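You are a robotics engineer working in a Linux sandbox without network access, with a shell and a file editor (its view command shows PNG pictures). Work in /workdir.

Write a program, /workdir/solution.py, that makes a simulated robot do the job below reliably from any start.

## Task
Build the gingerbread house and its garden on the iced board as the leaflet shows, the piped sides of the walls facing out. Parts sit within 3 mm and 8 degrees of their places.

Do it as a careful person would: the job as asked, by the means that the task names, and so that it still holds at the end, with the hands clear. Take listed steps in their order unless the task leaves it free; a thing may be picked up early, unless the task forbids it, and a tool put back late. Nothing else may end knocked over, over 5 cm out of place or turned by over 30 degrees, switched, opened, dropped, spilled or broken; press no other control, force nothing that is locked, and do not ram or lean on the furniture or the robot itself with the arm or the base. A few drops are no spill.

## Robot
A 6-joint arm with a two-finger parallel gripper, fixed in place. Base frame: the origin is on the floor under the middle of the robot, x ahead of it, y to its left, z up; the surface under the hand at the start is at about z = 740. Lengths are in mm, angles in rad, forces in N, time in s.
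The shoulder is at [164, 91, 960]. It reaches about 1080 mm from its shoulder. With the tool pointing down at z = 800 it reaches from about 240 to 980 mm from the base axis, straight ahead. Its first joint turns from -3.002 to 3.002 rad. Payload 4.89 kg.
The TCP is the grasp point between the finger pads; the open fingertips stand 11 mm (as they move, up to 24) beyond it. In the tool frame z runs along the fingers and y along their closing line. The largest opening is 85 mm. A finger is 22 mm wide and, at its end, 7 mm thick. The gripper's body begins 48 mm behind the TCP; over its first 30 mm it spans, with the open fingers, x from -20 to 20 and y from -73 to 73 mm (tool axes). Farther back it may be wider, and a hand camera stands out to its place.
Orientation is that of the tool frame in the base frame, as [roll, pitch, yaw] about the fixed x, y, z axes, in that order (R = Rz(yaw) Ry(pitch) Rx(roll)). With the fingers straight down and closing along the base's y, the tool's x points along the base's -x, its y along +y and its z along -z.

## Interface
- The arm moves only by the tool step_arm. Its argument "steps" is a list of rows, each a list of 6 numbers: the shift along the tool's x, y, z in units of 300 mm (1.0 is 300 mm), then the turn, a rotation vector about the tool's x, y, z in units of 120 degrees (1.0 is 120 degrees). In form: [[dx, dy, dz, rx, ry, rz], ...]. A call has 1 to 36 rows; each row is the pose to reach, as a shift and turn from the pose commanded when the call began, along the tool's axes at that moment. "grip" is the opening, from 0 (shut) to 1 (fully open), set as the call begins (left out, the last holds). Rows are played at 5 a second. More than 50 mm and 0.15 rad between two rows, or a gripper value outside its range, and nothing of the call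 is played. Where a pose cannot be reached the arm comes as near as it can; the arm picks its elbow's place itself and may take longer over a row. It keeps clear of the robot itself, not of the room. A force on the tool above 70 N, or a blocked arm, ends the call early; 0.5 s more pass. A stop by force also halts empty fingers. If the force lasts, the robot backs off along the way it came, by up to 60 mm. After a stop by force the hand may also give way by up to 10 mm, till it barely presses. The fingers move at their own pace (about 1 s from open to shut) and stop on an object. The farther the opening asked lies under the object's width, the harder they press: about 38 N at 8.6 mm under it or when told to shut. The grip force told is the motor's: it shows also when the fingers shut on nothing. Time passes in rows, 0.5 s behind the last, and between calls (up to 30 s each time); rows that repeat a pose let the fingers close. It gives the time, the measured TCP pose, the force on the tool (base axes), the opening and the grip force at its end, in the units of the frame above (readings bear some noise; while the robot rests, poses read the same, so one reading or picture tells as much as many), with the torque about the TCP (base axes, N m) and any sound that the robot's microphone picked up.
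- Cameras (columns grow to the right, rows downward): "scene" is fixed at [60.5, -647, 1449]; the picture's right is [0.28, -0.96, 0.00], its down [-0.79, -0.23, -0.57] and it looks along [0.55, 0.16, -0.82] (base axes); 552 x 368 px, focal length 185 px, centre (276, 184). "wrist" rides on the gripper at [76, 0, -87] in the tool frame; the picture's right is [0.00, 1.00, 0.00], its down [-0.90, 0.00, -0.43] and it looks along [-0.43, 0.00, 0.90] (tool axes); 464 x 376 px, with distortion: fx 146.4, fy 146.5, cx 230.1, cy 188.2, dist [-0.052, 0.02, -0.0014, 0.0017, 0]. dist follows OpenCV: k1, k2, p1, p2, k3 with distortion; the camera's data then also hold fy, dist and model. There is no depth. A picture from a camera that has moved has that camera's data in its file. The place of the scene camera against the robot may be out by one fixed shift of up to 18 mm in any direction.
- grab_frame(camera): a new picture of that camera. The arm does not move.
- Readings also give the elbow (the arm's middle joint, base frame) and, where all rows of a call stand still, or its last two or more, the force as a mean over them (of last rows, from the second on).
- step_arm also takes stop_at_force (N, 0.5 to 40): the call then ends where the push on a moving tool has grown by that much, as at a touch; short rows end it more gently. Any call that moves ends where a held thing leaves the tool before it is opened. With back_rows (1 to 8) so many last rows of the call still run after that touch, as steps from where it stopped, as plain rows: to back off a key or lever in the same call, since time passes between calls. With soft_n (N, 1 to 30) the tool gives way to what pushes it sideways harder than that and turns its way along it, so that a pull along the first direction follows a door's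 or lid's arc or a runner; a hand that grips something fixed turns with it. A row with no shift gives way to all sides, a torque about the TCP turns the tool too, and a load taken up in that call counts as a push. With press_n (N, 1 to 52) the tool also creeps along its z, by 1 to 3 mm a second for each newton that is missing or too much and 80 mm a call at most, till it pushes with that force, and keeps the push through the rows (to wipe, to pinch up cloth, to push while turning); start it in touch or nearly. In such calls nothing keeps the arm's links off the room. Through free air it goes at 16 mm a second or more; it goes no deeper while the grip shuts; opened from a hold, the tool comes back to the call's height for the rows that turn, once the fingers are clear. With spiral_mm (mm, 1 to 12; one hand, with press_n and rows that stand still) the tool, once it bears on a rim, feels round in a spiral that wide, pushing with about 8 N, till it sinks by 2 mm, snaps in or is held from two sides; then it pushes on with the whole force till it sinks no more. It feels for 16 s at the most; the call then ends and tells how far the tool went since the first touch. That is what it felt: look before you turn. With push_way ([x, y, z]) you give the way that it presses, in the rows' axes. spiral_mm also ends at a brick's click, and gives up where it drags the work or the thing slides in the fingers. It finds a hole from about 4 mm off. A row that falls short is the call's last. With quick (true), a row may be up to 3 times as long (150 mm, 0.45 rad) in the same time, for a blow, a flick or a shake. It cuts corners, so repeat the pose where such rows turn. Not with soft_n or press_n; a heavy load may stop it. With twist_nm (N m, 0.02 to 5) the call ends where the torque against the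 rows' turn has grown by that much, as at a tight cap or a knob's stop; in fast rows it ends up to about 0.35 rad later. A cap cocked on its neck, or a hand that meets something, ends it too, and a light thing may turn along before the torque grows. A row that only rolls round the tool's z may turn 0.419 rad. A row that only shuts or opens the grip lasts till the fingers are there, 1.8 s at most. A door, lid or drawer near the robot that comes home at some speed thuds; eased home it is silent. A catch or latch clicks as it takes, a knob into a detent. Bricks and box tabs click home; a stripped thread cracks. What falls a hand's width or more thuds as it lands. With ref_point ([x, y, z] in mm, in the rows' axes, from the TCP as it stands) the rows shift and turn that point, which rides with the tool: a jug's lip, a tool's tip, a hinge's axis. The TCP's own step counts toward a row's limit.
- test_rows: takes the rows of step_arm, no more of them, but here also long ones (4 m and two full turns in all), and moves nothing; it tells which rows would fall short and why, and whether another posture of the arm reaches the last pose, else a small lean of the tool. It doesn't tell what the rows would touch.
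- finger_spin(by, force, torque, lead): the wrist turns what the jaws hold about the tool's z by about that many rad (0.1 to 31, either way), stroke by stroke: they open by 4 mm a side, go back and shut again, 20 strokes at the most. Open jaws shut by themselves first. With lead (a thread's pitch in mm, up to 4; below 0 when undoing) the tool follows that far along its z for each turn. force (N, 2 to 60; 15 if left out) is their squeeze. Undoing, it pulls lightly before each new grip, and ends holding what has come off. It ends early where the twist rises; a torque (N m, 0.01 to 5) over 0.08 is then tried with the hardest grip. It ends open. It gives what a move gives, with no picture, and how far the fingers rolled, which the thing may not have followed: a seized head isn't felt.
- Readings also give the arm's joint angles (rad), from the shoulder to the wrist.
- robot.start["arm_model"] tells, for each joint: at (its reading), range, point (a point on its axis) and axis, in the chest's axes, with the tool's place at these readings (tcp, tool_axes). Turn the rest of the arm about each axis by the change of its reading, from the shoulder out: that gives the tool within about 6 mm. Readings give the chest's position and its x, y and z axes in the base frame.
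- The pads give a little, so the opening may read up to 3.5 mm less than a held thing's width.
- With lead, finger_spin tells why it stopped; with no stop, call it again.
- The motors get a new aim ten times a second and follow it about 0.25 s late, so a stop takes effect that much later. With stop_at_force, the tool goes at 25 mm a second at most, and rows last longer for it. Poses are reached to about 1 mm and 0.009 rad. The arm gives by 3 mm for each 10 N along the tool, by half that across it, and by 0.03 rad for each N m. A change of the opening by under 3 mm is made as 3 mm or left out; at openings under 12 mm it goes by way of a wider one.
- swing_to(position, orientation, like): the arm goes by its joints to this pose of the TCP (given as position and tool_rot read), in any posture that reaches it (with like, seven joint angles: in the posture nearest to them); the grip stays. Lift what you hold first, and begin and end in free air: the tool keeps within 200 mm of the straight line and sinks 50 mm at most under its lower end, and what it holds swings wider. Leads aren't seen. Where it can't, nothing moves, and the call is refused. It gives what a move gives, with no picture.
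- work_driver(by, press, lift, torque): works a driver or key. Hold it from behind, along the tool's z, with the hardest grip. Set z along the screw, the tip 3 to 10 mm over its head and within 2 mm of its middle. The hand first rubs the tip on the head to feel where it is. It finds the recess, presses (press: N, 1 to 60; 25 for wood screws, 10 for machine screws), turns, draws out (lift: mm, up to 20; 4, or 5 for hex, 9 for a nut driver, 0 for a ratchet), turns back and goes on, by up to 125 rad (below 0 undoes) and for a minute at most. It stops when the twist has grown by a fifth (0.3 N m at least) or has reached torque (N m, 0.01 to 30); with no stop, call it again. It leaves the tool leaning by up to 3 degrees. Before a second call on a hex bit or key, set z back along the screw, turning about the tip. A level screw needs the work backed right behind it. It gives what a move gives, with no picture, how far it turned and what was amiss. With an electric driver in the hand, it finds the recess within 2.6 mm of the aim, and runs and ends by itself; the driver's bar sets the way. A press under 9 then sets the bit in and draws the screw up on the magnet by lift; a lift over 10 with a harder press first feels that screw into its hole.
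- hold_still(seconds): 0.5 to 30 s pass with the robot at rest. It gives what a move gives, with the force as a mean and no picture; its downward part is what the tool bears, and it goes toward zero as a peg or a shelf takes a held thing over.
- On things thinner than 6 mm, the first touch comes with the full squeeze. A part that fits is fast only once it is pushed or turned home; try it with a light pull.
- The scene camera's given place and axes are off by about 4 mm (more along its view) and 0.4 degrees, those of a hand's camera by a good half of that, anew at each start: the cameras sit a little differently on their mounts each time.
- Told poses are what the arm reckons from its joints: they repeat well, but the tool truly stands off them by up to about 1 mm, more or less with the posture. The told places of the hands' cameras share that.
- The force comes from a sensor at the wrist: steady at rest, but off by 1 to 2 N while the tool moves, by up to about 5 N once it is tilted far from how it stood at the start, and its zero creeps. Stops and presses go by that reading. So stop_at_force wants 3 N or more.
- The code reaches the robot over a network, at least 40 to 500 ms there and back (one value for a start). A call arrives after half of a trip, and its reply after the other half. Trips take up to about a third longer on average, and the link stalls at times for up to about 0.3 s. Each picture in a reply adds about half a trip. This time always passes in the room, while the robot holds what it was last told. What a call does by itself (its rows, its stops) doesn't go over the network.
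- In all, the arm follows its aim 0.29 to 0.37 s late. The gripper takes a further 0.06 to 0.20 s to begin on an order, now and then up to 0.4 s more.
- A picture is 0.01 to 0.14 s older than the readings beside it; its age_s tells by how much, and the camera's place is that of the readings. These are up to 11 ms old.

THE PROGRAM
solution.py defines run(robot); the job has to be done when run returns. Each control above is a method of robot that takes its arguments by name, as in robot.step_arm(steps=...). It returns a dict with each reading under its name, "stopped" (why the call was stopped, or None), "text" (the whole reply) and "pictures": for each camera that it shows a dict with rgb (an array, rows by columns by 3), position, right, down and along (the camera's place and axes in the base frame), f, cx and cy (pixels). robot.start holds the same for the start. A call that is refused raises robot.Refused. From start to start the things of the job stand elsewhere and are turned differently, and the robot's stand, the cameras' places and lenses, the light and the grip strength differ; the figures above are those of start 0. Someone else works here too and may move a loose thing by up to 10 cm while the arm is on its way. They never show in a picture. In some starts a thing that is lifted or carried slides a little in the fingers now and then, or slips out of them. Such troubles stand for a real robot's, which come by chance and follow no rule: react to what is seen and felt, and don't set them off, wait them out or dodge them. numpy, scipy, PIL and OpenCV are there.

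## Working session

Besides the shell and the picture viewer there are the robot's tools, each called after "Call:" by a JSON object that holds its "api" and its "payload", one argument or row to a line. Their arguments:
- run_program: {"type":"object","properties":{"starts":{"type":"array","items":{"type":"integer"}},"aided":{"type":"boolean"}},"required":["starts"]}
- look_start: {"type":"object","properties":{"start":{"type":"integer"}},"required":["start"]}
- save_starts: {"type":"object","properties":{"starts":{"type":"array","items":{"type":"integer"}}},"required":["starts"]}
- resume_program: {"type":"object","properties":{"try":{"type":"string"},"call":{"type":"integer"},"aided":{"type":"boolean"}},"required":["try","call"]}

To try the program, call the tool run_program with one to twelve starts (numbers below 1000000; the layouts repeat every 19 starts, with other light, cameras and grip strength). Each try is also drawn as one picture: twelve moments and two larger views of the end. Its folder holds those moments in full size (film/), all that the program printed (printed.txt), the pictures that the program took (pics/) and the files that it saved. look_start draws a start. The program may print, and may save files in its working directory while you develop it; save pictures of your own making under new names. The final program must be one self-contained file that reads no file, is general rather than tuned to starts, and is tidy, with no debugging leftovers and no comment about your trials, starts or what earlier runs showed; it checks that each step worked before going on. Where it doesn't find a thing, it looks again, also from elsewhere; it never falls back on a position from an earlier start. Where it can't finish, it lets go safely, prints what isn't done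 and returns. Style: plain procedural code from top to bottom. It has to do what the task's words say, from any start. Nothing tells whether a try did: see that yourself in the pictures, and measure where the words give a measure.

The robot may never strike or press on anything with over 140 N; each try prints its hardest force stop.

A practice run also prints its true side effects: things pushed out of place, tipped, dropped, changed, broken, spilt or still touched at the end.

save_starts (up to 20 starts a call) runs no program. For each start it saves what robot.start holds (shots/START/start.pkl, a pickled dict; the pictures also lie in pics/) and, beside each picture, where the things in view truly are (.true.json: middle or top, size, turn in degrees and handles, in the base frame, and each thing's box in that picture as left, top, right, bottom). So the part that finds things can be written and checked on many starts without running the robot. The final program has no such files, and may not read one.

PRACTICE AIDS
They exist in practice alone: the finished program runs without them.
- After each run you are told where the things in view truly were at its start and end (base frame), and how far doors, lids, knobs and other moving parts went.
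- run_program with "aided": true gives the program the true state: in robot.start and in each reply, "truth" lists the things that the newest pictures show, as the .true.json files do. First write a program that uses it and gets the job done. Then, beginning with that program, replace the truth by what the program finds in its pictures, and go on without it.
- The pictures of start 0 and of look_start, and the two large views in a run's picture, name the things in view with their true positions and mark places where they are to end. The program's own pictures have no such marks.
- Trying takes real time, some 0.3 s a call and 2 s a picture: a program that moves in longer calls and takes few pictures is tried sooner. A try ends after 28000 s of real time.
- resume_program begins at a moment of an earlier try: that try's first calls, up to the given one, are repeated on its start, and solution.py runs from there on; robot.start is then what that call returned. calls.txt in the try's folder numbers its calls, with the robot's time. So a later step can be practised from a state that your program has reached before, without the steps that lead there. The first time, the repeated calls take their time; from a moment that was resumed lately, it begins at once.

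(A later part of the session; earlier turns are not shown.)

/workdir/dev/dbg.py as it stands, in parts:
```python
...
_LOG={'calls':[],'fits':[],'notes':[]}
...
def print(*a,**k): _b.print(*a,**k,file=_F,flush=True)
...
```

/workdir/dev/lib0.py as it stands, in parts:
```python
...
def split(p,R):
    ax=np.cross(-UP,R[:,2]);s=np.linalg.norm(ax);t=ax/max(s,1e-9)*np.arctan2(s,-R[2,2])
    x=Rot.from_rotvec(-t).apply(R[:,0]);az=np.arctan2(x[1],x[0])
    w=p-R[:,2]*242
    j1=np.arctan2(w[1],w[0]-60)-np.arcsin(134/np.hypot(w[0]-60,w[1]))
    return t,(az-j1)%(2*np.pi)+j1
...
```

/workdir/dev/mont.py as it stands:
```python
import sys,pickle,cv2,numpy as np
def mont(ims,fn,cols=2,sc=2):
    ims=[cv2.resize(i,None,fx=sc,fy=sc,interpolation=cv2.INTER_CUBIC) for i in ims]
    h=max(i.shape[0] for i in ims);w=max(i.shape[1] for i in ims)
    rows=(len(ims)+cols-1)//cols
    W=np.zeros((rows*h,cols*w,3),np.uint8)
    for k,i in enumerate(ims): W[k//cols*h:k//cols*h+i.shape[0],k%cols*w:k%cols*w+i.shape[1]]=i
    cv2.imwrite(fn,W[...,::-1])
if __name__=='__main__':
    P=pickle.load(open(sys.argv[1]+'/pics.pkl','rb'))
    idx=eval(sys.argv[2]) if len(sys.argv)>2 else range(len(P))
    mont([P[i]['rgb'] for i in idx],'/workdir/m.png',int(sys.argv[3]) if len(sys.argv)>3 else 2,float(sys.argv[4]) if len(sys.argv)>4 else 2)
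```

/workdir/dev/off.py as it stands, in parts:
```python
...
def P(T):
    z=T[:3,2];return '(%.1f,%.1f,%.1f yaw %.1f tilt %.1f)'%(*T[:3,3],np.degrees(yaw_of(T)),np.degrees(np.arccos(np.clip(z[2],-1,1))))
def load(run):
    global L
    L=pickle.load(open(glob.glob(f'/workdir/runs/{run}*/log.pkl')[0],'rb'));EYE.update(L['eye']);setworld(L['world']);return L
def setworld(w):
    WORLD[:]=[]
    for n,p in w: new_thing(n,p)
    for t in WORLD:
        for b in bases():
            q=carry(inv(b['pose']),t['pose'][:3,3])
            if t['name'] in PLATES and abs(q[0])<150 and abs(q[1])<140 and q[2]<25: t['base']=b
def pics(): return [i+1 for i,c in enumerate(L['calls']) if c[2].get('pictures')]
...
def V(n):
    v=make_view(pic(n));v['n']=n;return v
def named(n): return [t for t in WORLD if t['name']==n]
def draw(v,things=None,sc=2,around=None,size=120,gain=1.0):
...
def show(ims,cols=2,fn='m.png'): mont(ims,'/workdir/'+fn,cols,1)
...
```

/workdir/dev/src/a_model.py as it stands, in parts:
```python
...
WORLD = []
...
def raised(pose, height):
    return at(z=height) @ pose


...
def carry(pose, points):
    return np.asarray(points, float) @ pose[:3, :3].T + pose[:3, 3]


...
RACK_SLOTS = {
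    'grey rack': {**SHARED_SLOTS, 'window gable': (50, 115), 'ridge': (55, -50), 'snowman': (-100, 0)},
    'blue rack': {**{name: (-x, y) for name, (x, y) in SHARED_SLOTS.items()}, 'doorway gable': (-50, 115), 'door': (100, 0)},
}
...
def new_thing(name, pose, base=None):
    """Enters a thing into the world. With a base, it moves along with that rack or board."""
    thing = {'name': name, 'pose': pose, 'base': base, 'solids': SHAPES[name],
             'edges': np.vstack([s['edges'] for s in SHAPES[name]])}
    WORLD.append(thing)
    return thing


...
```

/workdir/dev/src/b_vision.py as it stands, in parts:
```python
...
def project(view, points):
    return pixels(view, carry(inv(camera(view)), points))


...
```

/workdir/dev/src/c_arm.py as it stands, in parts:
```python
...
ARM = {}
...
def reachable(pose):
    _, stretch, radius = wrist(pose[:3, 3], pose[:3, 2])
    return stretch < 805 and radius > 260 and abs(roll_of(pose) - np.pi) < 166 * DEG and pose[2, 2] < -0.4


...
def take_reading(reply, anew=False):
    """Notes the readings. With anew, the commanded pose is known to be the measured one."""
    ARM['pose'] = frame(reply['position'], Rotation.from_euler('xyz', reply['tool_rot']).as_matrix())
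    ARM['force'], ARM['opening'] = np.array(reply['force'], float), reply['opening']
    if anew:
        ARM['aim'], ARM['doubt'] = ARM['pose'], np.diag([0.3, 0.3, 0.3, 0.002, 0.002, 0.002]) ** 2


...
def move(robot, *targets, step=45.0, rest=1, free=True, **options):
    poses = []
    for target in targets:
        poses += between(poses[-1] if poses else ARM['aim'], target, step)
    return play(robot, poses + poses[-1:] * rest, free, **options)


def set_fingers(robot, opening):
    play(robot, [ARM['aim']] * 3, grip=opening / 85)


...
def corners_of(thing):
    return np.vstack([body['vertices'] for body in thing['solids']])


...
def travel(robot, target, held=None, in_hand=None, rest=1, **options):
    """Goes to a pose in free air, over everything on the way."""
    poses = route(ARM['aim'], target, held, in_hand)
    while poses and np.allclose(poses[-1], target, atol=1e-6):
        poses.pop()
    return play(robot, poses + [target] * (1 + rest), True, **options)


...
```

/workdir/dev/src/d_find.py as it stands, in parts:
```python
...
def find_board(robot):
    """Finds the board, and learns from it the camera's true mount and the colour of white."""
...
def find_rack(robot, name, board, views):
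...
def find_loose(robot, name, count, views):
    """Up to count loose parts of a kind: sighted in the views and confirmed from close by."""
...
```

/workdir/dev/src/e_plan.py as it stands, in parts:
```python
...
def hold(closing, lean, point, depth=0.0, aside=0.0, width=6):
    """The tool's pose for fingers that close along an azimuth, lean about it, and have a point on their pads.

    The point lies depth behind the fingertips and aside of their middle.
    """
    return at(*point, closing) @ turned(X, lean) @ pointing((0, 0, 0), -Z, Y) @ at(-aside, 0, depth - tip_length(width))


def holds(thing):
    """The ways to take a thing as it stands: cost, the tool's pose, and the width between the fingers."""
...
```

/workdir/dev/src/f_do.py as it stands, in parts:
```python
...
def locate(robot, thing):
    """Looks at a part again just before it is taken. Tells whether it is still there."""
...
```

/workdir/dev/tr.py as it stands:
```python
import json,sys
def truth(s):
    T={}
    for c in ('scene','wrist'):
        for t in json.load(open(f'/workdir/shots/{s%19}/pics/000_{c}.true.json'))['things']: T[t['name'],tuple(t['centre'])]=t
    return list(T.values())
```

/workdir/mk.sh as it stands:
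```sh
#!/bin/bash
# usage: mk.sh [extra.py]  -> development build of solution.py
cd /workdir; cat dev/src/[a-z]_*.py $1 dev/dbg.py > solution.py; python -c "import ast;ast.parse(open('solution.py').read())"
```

View /workdir/m.png

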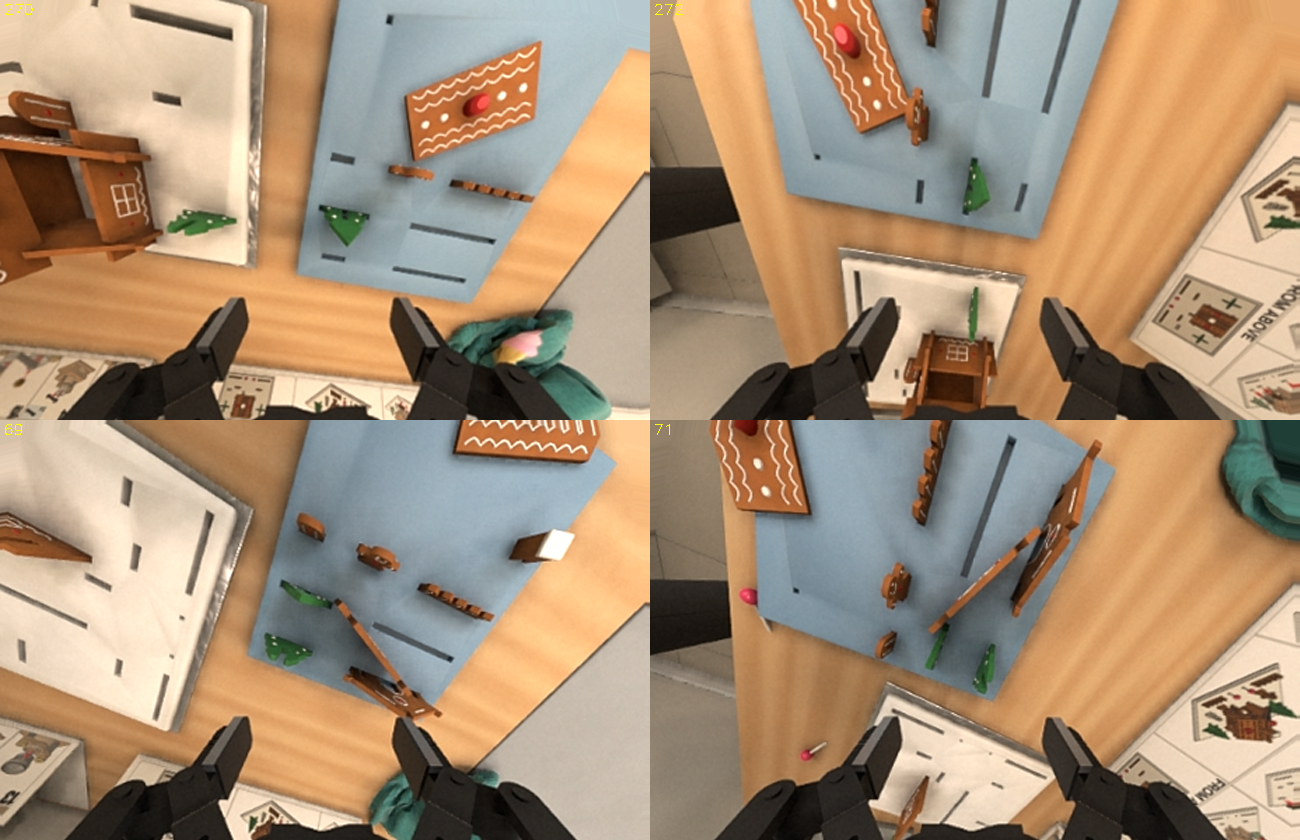

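```bash
cd /workdir; cat > t1.py <<'E'
exec(open('dev/off.py').read())
import re
ims=[]
for run in ('019_start196','019_start201'):
  load(run);txt=open(f'runs/{run}/log.txt').read().split('\n')
  for i,l in enumerate(txt):
    if l.startswith('gripview'): n0=int(l.split()[1])
    m=re.match(r'held (\D+) (\d+) ([\d.]+) (.*)',l)
    if m: last=m
    if l.startswith('NOT SEATED'):
      m=last;g=np.array(eval(m[4]))
      for n in (n0,int(m[2])):
        r=L['calls'][n-2][2];take_reading(r)
        WORLD[:]=[];t=new_thing(m[1],ARM['pose']@g);v=V(n)
        im=draw(v,[],sc=3,gain=1.4)
        u=project(v,carry(t['pose'],corners_of(t)))
        for q in (u+.5)*3-.5: cv2.circle(im,tuple(np.round(q*16).astype(int)),14,(0,255,255),-1,cv2.LINE_AA,4)
        cx=int(v['lens'][0,2]*3);ims.append(im[360:880,cx-45:cx+45])
show(ims,14)
E
python t1.py
cat > t2.py <<'E'
import glob,re
for d in sorted(glob.glob('runs/019_*')):
    txt=open(d+'/log.txt').read().split('\n');o=[]
    for i,l in enumerate(txt):
        if l.startswith('  lower -0.8'):
            v=[float(x) for x in re.findall(r'-?\d+\.\d*',l)];o.append('%.0f'%v[-1])
    print(d[-3:],' '.join(o))
E
python t2.py
```

```text
190 1 2 3 1 3 4 3 0 3 1 2 3 1 3 4 2 2 1
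191 1 3 1 2 2 2 3 3 2 2 3 3 2 1 3 3 1 2
192 3 1 1 2 2 3 4 1 1 2 2 1 3 5 5 1 2
193 3 2 6 1 1 4 1 2 2 1 3 2 2 5 3 3
194 2 4 3 2 1 4 2 2 3 1 2 1 1 2 3 2 3 4 1
195 2 4 2 2 1 4 2 3 2 2 2 2 3 2 2 2
196 18 1 1 18 2 2 1 4 5 1 3 2 2 2 4 2 2 4 2 9
197 2 2 3 3 2 2 2 2 2 2 2 3 3 3 2 0 1
199 1 4 2 1 -0 3 0 1 2 2 2 2 2 6 3 4 2 0
200 3 2 6 1 1 3 2 3 2 -0 1 2 1 1
201 3 2 3 1 3 2 2 6 2 3 3 2 2 3 3 13 4 13
203 3 3 2 3 2 2 3 3 3 2 2 2 2 1 2 2 2 3 3
```

View /workdir/m.png

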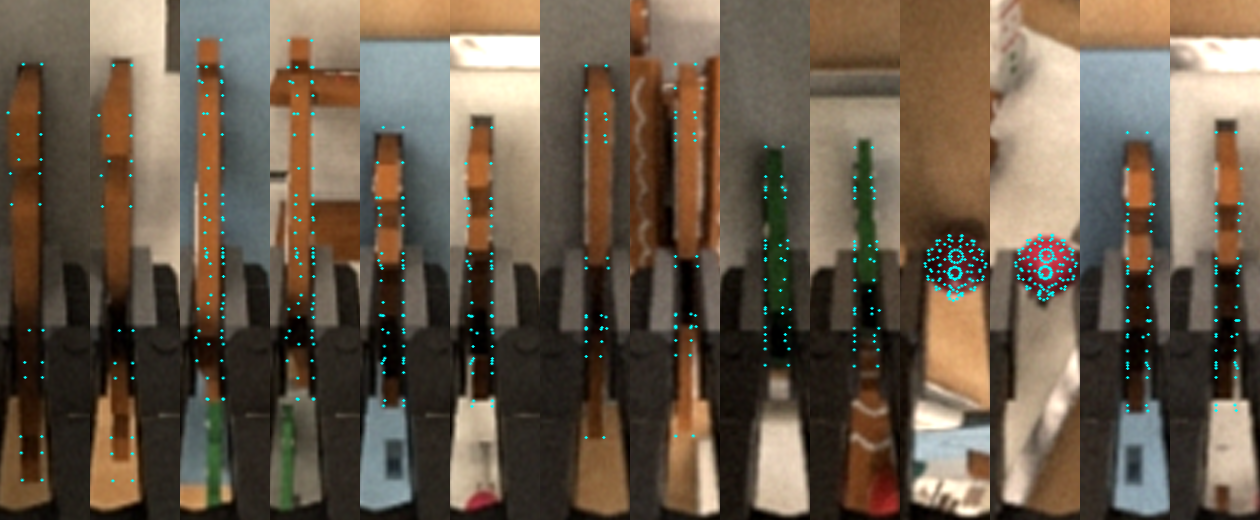

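```bash
cd /workdir
cat > t2.py <<'E'
import glob,pickle
for d in sorted(glob.glob('runs/019_*')):
    L=pickle.load(open(d+'/log.pkl','rb'));txt=open(d+'/log.txt').read().split('\n')
    sp=[i for i,l in enumerate(txt) if 'spiral' in l and l.startswith('  spiral')]
    for (i,c),j in zip([(i,c) for i,c in enumerate(L['calls']) if 'spiral_mm' in c[1]],sp):
        r=c[2];p=L['calls'][i-1][2]
        print(d[-3:],[l for l in txt[:j] if l.startswith('=====')][-1][6:],txt[j-1].split()[1],'%.1fs'%(r['time_s']-p['time_s']),[round(a-b,1) for a,b in zip(r['position'],p['position'])],r['stopped'],[l for l in r['text'].split('\n') if l.split(':')[0] not in ('time_s','position','tool_rot','force','torque','opening','finger_force','joint angles','elbow','chest position','chest axes','mean force') and not l.startswith('joints')],[k for k in r if k not in p])
E
python t2.py | cut -c1-260
cat > dev/x2.py <<'E'
def run(robot):
    take_reading(robot.start, anew=True)
    board, views = find_board(robot)
    for name in RACK_SLOTS:
        find_rack(robot, name, board, views)
    for name, count in (('roof', 1), ('chimney', 1)):
        find_loose(robot, name, count, views)
    def rep(s):
        r=robot.hold_still(seconds=1.0); print('X',s,r['opening'],r['finger_force'])
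    for name,wide,asks in (('wall',15,(7,6.2,5.6,5,4,6.2,2,6.2,0,6.2,5.6)),('fence',15,(5.5,4.5,3.5,5.5)),('chimney',31,(21.5,21,20.5,20,21.5)),('roof',27,(17.5,17,16.5,16,17.5))):
        t=[t for t in WORLD if t['name']==name][0];locate(robot,t)
        tool=[h[1] for h in (holds(t) if name!='roof' else [(0,t['pose']@hold(a,0,(0,0,7.5))) for a in (0,np.pi)]) if reachable(h[1])][0]
        travel(robot,raised(tool,40),grip=wide/85);move(robot,tool,step=10)
        for o in asks:
            set_fingers(robot,o);print('X',name,o,'first',ARM['opening'],_LOG['calls'][-1][2]['finger_force'],end=' ');rep('')
            set_fingers(robot,wide)
        move(robot,raised(tool,40))
E
./mk.sh dev/x2.py
```

```text
191 wall 55 4.9s [0.2, 0.4, -7.4] stopped in row 5: it sank and bears again, or is held from two sides; the commanded pose is now the measured one ['the tool went since the first touch: [0.1, 0.3, -7.3]', 'stopped in row 5: it sank and bears again, or is held 
193 fence 333 2.6s [-0.4, -0.2, -6.6] stopped in row 5: it sank and bears again, or is held from two sides; the commanded pose is now the measured one ['the tool went since the first touch: [0.0, -0.1, -6.3]', 'stopped in row 5: it sank and bears again, or is 
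197 man 289 2.7s [0.3, -0.4, -6.7] stopped in row 5: it sank and bears again, or is held from two sides; the commanded pose is now the measured one ['the tool went since the first touch: [0.0, 0.1, -6.5]', 'stopped in row 5: it sank and bears again, or is held
200 forked tree 6 17.0s [5.1, -2.3, -2.0] None ['the tool went since the first touch: [5.1, -2.4, -2.1]'] ['the tool went since the first touch']
200 pointed tree 250 17.7s [0.1, -3.4, -32.6] stopped in row 5: it sank and bears again, or is held from two sides; the commanded pose is now the measured one ['the tool went since the first touch: [0.1, -3.4, -32.7]', 'stopped in row 5: it sank and bears agai
201 door 123 6.3s [1.3, -0.8, -6.7] stopped in row 5: it sank and bears again, or is held from two sides; the commanded pose is now the measured one ['the tool went since the first touch: [0.9, -1.2, 0.2]', 'stopped in row 5: it sank and bears again, or is hel
201 forked tree 6 16.8s [-1.9, 1.1, -0.4] None ['the tool went since the first touch: [-1.8, 1.4, -0.4]'] ['the tool went since the first touch']
201 lollipop 6 16.8s [-0.7, -3.9, -4.9] None ['the tool went since the first touch: [-0.6, -3.9, -5.1]'] ['the tool went since the first touch']
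```

Call:
{"api": "run_program", "payload": {
  "starts": [197]
}}

```text
start 197: the program ran to its end; ended at 258 s after 130 calls; force stops 0; side effects: none; picture: runs/020_start197/film.png
truly, at the start (base frame, mm): iced board middle [443.0, -522.0, 750.0], turned 138.0 degrees; biscuit door middle [510.0, -304.0, 769.0], turned -142.0 degrees; ridge biscuit middle [88.0, -727.0, 762.0], turned -131.0 degrees; biscuit chimney middle [619.0, -91.0, 771.0], turned -3.0 degrees; iced snowman middle [228.0, -644.0, 775.0], turned -131.0 degrees; biscuit wall middle [666.0, -251.0, 777.0], turned -142.0 degrees; doorway gable middle [699.0, -302.0, 789.0], turned -142.0 degrees; roof biscuit middle [520.0, -144.0, 764.0], turned -75.0 degrees; forked tree half middle [593.0, -385.0, 779.0], turned -142.0 degrees; pointed tree half middle [556.0, -338.0, 784.0], turned -142.0 degrees; gingerbread man middle [561.0, -264.0, 778.0], turned -142.0 degrees; biscuit fence middle [640.0, -202.0, 763.0], turned -142.0 degrees; biscuit wall middle [167.0, -797.0, 777.0], turned -131.0 degrees; window gable middle [215.0, -833.0, 789.0], turned -131.0 degrees; roof biscuit middle [-5.0, -666.0, 761.0], turned -129.0 degrees; forked tree half middle [305.0, -732.0, 779.0], turned -131.0 degrees
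truly, at the end (base frame, mm): iced board middle [443.0, -522.0, 750.0], turned 138.0 degrees; ridge biscuit middle [88.0, -727.0, 762.0], turned -131.0 degrees; biscuit chimney middle [619.0, -91.0, 771.0], turned -2.0 degrees; iced snowman middle [228.0, -644.0, 775.0], turned -131.0 degrees; biscuit wall middle [666.0, -251.0, 777.0], turned -142.0 degrees; doorway gable middle [699.0, -302.0, 789.0], turned -142.0 degrees; roof biscuit middle [520.0, -144.0, 764.0], turned -75.0 degrees; forked tree half middle [593.0, -385.0, 779.0], turned -142.0 degrees; pointed tree half middle [556.0, -338.0, 784.0], turned -142.0 degrees; gingerbread man middle [561.0, -264.0, 778.0], turned -142.0 degrees; biscuit fence middle [640.0, -202.0, 763.0], turned -142.0 degrees; biscuit wall middle [167.0, -797.0, 777.0], turned -132.0 degrees; window gable middle [215.0, -833.0, 789.0], turned -131.0 degrees; roof biscuit middle [-5.0, -665.0, 761.0], turned -130.0 degrees; forked tree half middle [305.0, -732.0, 779.0], turned -131.0 degrees; pointed tree half middle [260.0, -692.0, 784.0], turned -131.0 degrees
X roof 17 first 17.7 0.1 X  17.7 0.0
X roof 16.5 first 16.3 0.2 X  16.3 0.0
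X roof 16 first 16.3 0.1 X  16.3 0.0
X roof 17.5 first 17.7 0.0 X  17.7 0.0
calls 130 real 279 cpu 29
```

```bash
cd /workdir; grep "^X\|fit roof\|fit chim" runs/020_start197/log.txt | cut -c1-130;  cat > t1.py <<'E'
exec(open('dev/off.py').read())
load('020_start197')
t=named('roof')[0]
ims=[draw(V(n),[t],sc=3,around=t['pose'][:3,3],size=170,gain=1.3) for n in pics()[-2:]]
show(ims,2)
E
python t1.py
```

```text
   fit roof [25, 27] share 0.59 d [-0.1 -0.  -1.1 -0.7 -0.4  0.1] (-2.7,-667.9,751.3 yaw 50.4 tilt 19.6)
   fit chimney [29, 31] share 0.74 d [ 0.7  1.   0.5 -0.2  0.5 -0.9] (618.6,-91.0,771.8 yaw -3.1 tilt 0.5)
   fit chimney [29, 31] share 0.71 d [ 0.  -0.   0.  -0.   0.   0.3] (618.6,-91.0,771.5 yaw -2.8 tilt 0.0)
   fit chimney [29, 31] share 0.48 d [-0.8 -1.   0.9 -0.7  1.3 -1.5] (618.9,-92.8,772.3 yaw 86.2 tilt 1.4)
   fit chimney [29, 31] share 0.47 d [ 0.4 -0.1  0.  -0.   0.   0.5] (619.0,-92.4,771.5 yaw 86.7 tilt 0.0)
X wall 7 first 6.8 0.1 X  6.8 0.1
X wall 6.2 first 6.1 2.0 X  6.1 2.1
X wall 5.6 first 6.1 0.2 X  6.1 0.1
X wall 5 first 6.1 6.8 X  6.1 6.8
X wall 4 first 4.8 38.8 X  4.8 38.2
X wall 6.2 first 6.1 0.0 X  6.1 0.0
X wall 2 first 4.8 38.6 X  4.8 38.5
X wall 6.2 first 6.1 0.1 X  6.1 0.1
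X wall 0 first 4.8 38.4 X  4.8 38.2
X wall 6.2 first 6.1 0.0 X  6.1 0.0
X wall 5.6 first 6.1 0.2 X  6.1 0.0
X fence 5.5 first 6.1 0.1 X  6.1 0.1
X fence 4.5 first 6.1 7.7 X  6.1 8.0
X fence 3.5 first 5.1 39.9 X  5.1 40.2
X fence 5.5 first 6.1 0.0 X  6.1 0.1
   fit chimney [88, 90] share 0.71 d [-0.2  0.4  0.5  0.4  0.5  0.2] (618.5,-90.6,772.0 yaw -2.6 tilt 0.7)
   fit chimney [88, 90] share 0.65 d [ 0.1 -0.1  0.   0.   0.   0.1] (618.6,-90.7,771.5 yaw -2.5 tilt 0.0)
   fit chimney [88, 90] share 0.47 d [-1.4 -0.4  1.1 -1.5  0.7 -1.1] (619.0,-92.4,772.6 yaw 86.1 tilt 1.7)
   fit chimney [88, 90] share 0.47 d [ 0.3  0.2  0.  -0.   0.  -0.1] (618.7,-92.1,771.5 yaw 86.0 tilt 0.0)
X chimney 21.5 first 22.0 0.1 X  22.0 0.0
X chimney 21 first 21.7 2.3 X  21.7 1.8
X chimney 20.5 first 21.7 3.5 X  21.7 3.7
X chimney 20 first 21.7 5.9 X  21.7 5.9
X chimney 21.5 first 21.7 1.9 X  21.7 1.5
   fit roof [110, 112] share 0.62 d [ 0.3  0.3 -0.1  0.3 -0.2 -0.4] (-2.7,-667.5,751.1 yaw 50.0 tilt 19.3)
X roof 17.5 first 17.7 0.1 X  17.7 0.0
X roof 17 first 17.7 0.1 X  17.7 0.0
X roof 16.5 first 16.3 0.2 X  16.3 0.0
X roof 16 first 16.3 0.1 X  16.3 0.0
X roof 17.5 first 17.7 0.0 X  17.7 0.0
```

View /workdir/m.png

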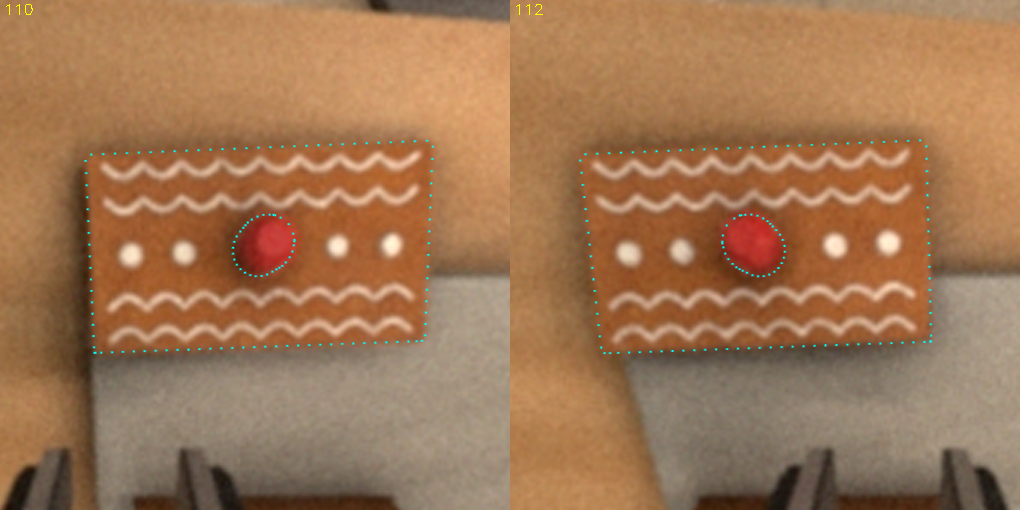

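```bash
cd /workdir
for s in 193 195 196 200 201 203; do echo $s; awk '/===== lollipop/{p=1} /===== fence/{p=0} p' runs/019_start$s/log.txt | grep "^plan\|detour\|SEATED\|!\|gripped" | cut -c1-100 | uniq | tr '\n' ';'; echo; done; cat > t1.py <<'E'
exec(open('dev/off.py').read())
ims=[]
for s in (193,195,196,200,201,203):
  load(f'019_start{s}')
  for t in named('lollipop'):
    if t['pose'][2,3]<785:
      f=[f for f in L['fits'] if f['name']=='lollipop' and np.linalg.norm(f['pose'][:3,3]-t['pose'][:3,3])<3][-1]
      print(s,P(t['pose']),f['share'])
      ims.append(draw(V(f['views'][0]),[t],sc=3,around=t['pose'][:3,3],size=110,gain=1.3))
load('019_start201');f=[f for f in L['fits'] if f['name']=='lollipop' and f['share']<.3][0]
ims.append(draw(V(f['views'][0]),[],sc=3,around=f['pose'][:3,3],size=110,gain=1.3))
load('019_start193');print([(f['views'],round(f['share'],2),P(f['pose'])) for f in L['fits'] if f['name']=='chimney'])
ims.append(draw(V(23),[],sc=3,around=(508,-213,771),size=110,gain=1.3))
show(ims,4)
E
python t1.py
```

```text
193
plan (np.float64(1.2), '(154.8,-504.8,798.6 yaw 180.0 tilt 180.0)', '(371.6,-562.0,803.4 yaw -166.2 ;gripped lollipop 17.6 [ 0.08 -0.21 -0.24  0.   -0.   -0.  ] [0.3 0.7 0.6];SEATED lollipop;plan None;
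195
plan (np.float64(8.6), '(393.9,-388.4,769.8 yaw -136.7 tilt 150.0)', '(443.4,-554.0,799.4 yaw -165.8;gripped lollipop 17.5 [-0.26  0.6  -0.14 -0.    0.    0.  ] [-0.1  0.3 -0.4];SEATED lollipop;plan None;
196
plan (np.float64(8.9), '(261.2,-324.5,769.3 yaw -156.8 tilt 150.0)', '(361.3,-307.8,799.4 yaw 174.5 ;gripped lollipop 17.8 [-0.01 -0.34  0.13 -0.    0.    0.  ] [-0.6 -0.4  0.4];SEATED lollipop;plan None;
200
plan (np.float64(9.0), '(424.8,-361.9,769.4 yaw 9.1 tilt 150.0)', '(690.2,-401.0,799.0 yaw 59.3 tilt;gripped lollipop 17.6 [-0.41  0.18 -0.18  0.    0.   -0.  ] [ 0.8 -1.3  0.3];SEATED lollipop;plan None;
201
plan (np.float64(8.8), '(295.9,-319.8,769.5 yaw -157.7 tilt 150.0)', '(423.1,-342.8,799.5 yaw -100.9;gripped lollipop 17.6 [-0.02  0.06 -0.11  0.   -0.    0.  ] [ 0.5  1.6 -1.2];NOT SEATED lollipop;plan None;
203
plan (np.float64(8.9), '(288.0,-370.9,769.3 yaw -163.9 tilt 150.0)', '(362.0,-379.3,799.4 yaw 175.1 ;gripped lollipop 17.5 [ 0.03  0.29  0.11  0.   -0.    0.  ] [ 1.2 -0.7 -0.7];SEATED lollipop;plan None;
193 (429.1,-255.6,748.7 yaw -29.1 tilt 152.6) 0.734402552425858
195 (747.4,-465.2,750.0 yaw -35.2 tilt 80.8) 0.760137603821763
196 (534.1,-31.4,749.7 yaw -47.0 tilt 78.3) 0.8978914316422255
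200 (535.2,-146.7,750.9 yaw 155.8 tilt 78.4) 0.8806570016425223
201 (511.9,-98.0,750.3 yaw -49.8 tilt 82.7) 0.8546100796896352
203 (721.9,-23.2,749.6 yaw 85.8 tilt 107.3) 0.9029615551843666
[([49, 51], np.float64(0.16), '(573.4,-131.6,770.9 yaw 39.3 tilt 97.7)'), ([49, 51], np.float64(0.12), '(573.0,-131.6,771.2 yaw -84.1 tilt 97.6)')]
```

View /workdir/m.png

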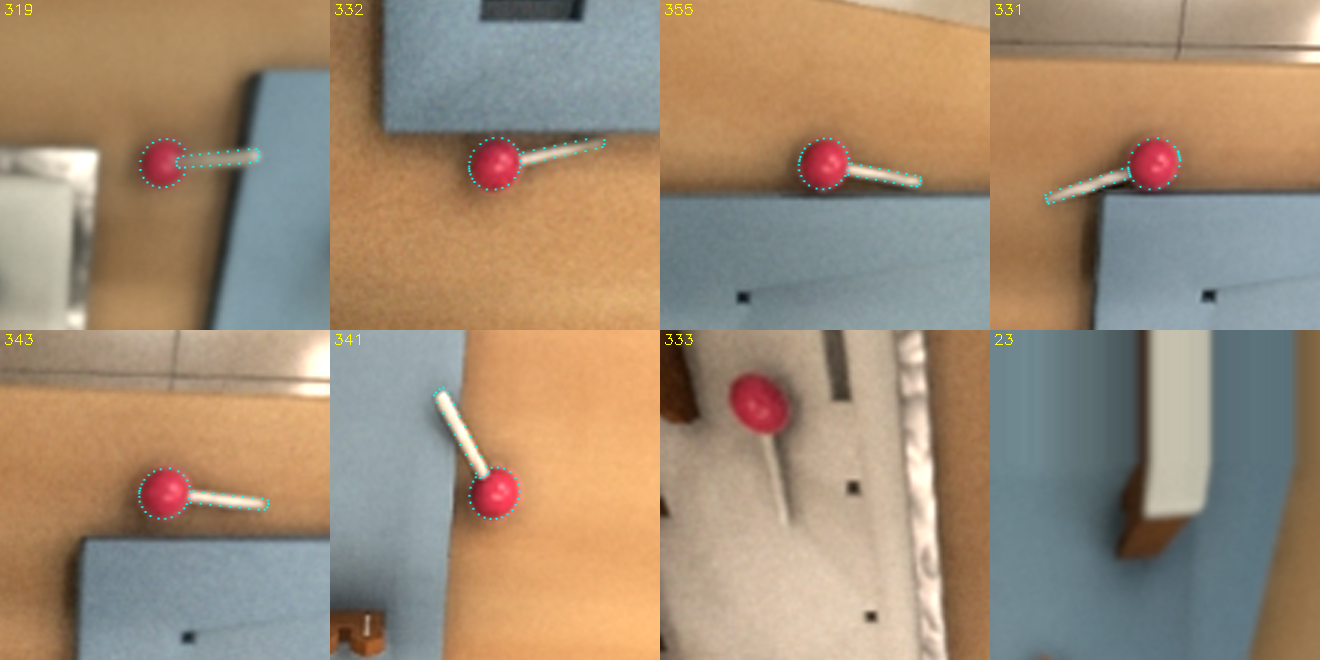

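```bash
cd /workdir; cat > t1.py <<'E'
exec(open('dev/off.py').read())
import collections
S=collections.defaultdict(list);ims=[]
for d in sorted(glob.glob('runs/019_*')):
  load(d[5:]);b=named('board')[0]
  for f in L['fits']:
    if len(f['views'])==1:
      on=np.linalg.norm(f['pose'][:2,3]-b['pose'][:2,3])<170
      S[f['name'],bool(on)].append(f['share'])
      if f['name']=='snowman' and on and d[-3:] in('190','193','195','199'): ims.append(draw(V(f['views'][0]),[],sc=3,around=f['pose'][:3,3]+30*Z,size=100,gain=1.0))
      if f['name']=='roof' and d[-3:] in('196','201'): setworld(f['world']);ims.append(draw(V(f['views'][0]),[t for t in named('roof') if np.allclose(t['pose'],f['pose'])],sc=1.5,around=f['pose'][:3,3],size=200,gain=1.2))
for k,v in sorted(S.items()): print(k,np.percentile(v,(0,10,50)))
show(ims,4)
names=collections.Counter()
from tr import truth
for s in range(19):
    for t in truth(s): names[t['name']]+=1
print(names)
print(L['start']['arm_model'])
E
python t1.py | cut -c1-1500
```

```text
('blue rack', False) [0.38 0.6  0.78]
('board', True) [0.04 0.81 0.92]
('chimney', True) [0.03 0.42 0.81]
('door', False) [0.37 0.38 0.45]
('door', True) [0.35 0.41 0.56]
('doorway gable', False) [0.57 0.61 0.69]
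('doorway gable', True) [0.4  0.49 0.59]
('fence', False) [0.53 0.56 0.69]
('fence', True) [0.55 0.64 0.74]
('forked tree', False) [0.55 0.6  0.65]
('forked tree', True) [0.16 0.56 0.65]
('grey rack', False) [0.48 0.68 0.77]
('lollipop', True) [0.   0.63 0.74]
('man', False) [0.26 0.37 0.53]
('man', True) [0.27 0.4  0.58]
('pointed tree', False) [0.53 0.58 0.62]
('pointed tree', True) [0.5  0.53 0.63]
('ridge', False) [0.6  0.66 0.73]
('ridge', True) [0.05 0.43 0.64]
('roof', True) [0.54 0.57 0.71]
('snowman', False) [0.66 0.68 0.72]
('snowman', True) [0. 0. 0.]
('wall', False) [0.63 0.68 0.77]
('wall', True) [0.58 0.74 0.85]
('window gable', False) [0.65 0.68 0.75]
('window gable', True) [0.33 0.44 0.59]
Counter({'biscuit wall': 38, 'roof biscuit': 38, 'forked tree half': 22, 'iced board': 19, 'biscuit door': 19, 'ridge biscuit': 19, 'biscuit chimney': 19, 'iced snowman': 19, 'doorway gable': 19, 'pointed tree half': 19, 'gingerbread man': 19, 'biscuit fence': 19, 'window gable': 19, 'pink lollipop': 16})
{'at': [-1.10863, -0.18326, 0.0, 2.07502, 1.89351, 1.56992, -1.11003], 'range': [[-2.96706, 2.96706], [-1.65806, 1.95477], [0.0, 0.0], [0.03491, 2.86234], [-1.15192, 4.76475], [-2.96706, 2.96706], [-3.05433, 3.05433]], 'point': [[60.0, 0.0, 0.0], [183.5, 61.5, 0.0], [183.5, 61.5, 0.0], [31.8, 72.4, 417.9], [197.6, -260.5, 294.2], [311.3, -203.9, 294.2], [356.0, -293.6, 194.4]], 'axis': [[0.0, 0.0, 1.0], [0.8951, 0.4458, 0.0], [0.0, 0.0, 0.0], [0.8951, 0.4458, 0.0], [-0.8951, -0.4458, 0.0], [-0.4458, 0.8951, -0.0017], [0.0015, -0.0011, -1.0]], 'slides': [False, False, False, False, False, False, False], 'tcp': [356.2, -293.7, 52.3], 'tool_axes': [[-1.0, -0.0013, -0.0015], [-0.0013, 1.0, -0.0011], [0.0015, -0.0011, -1.0]]}
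```

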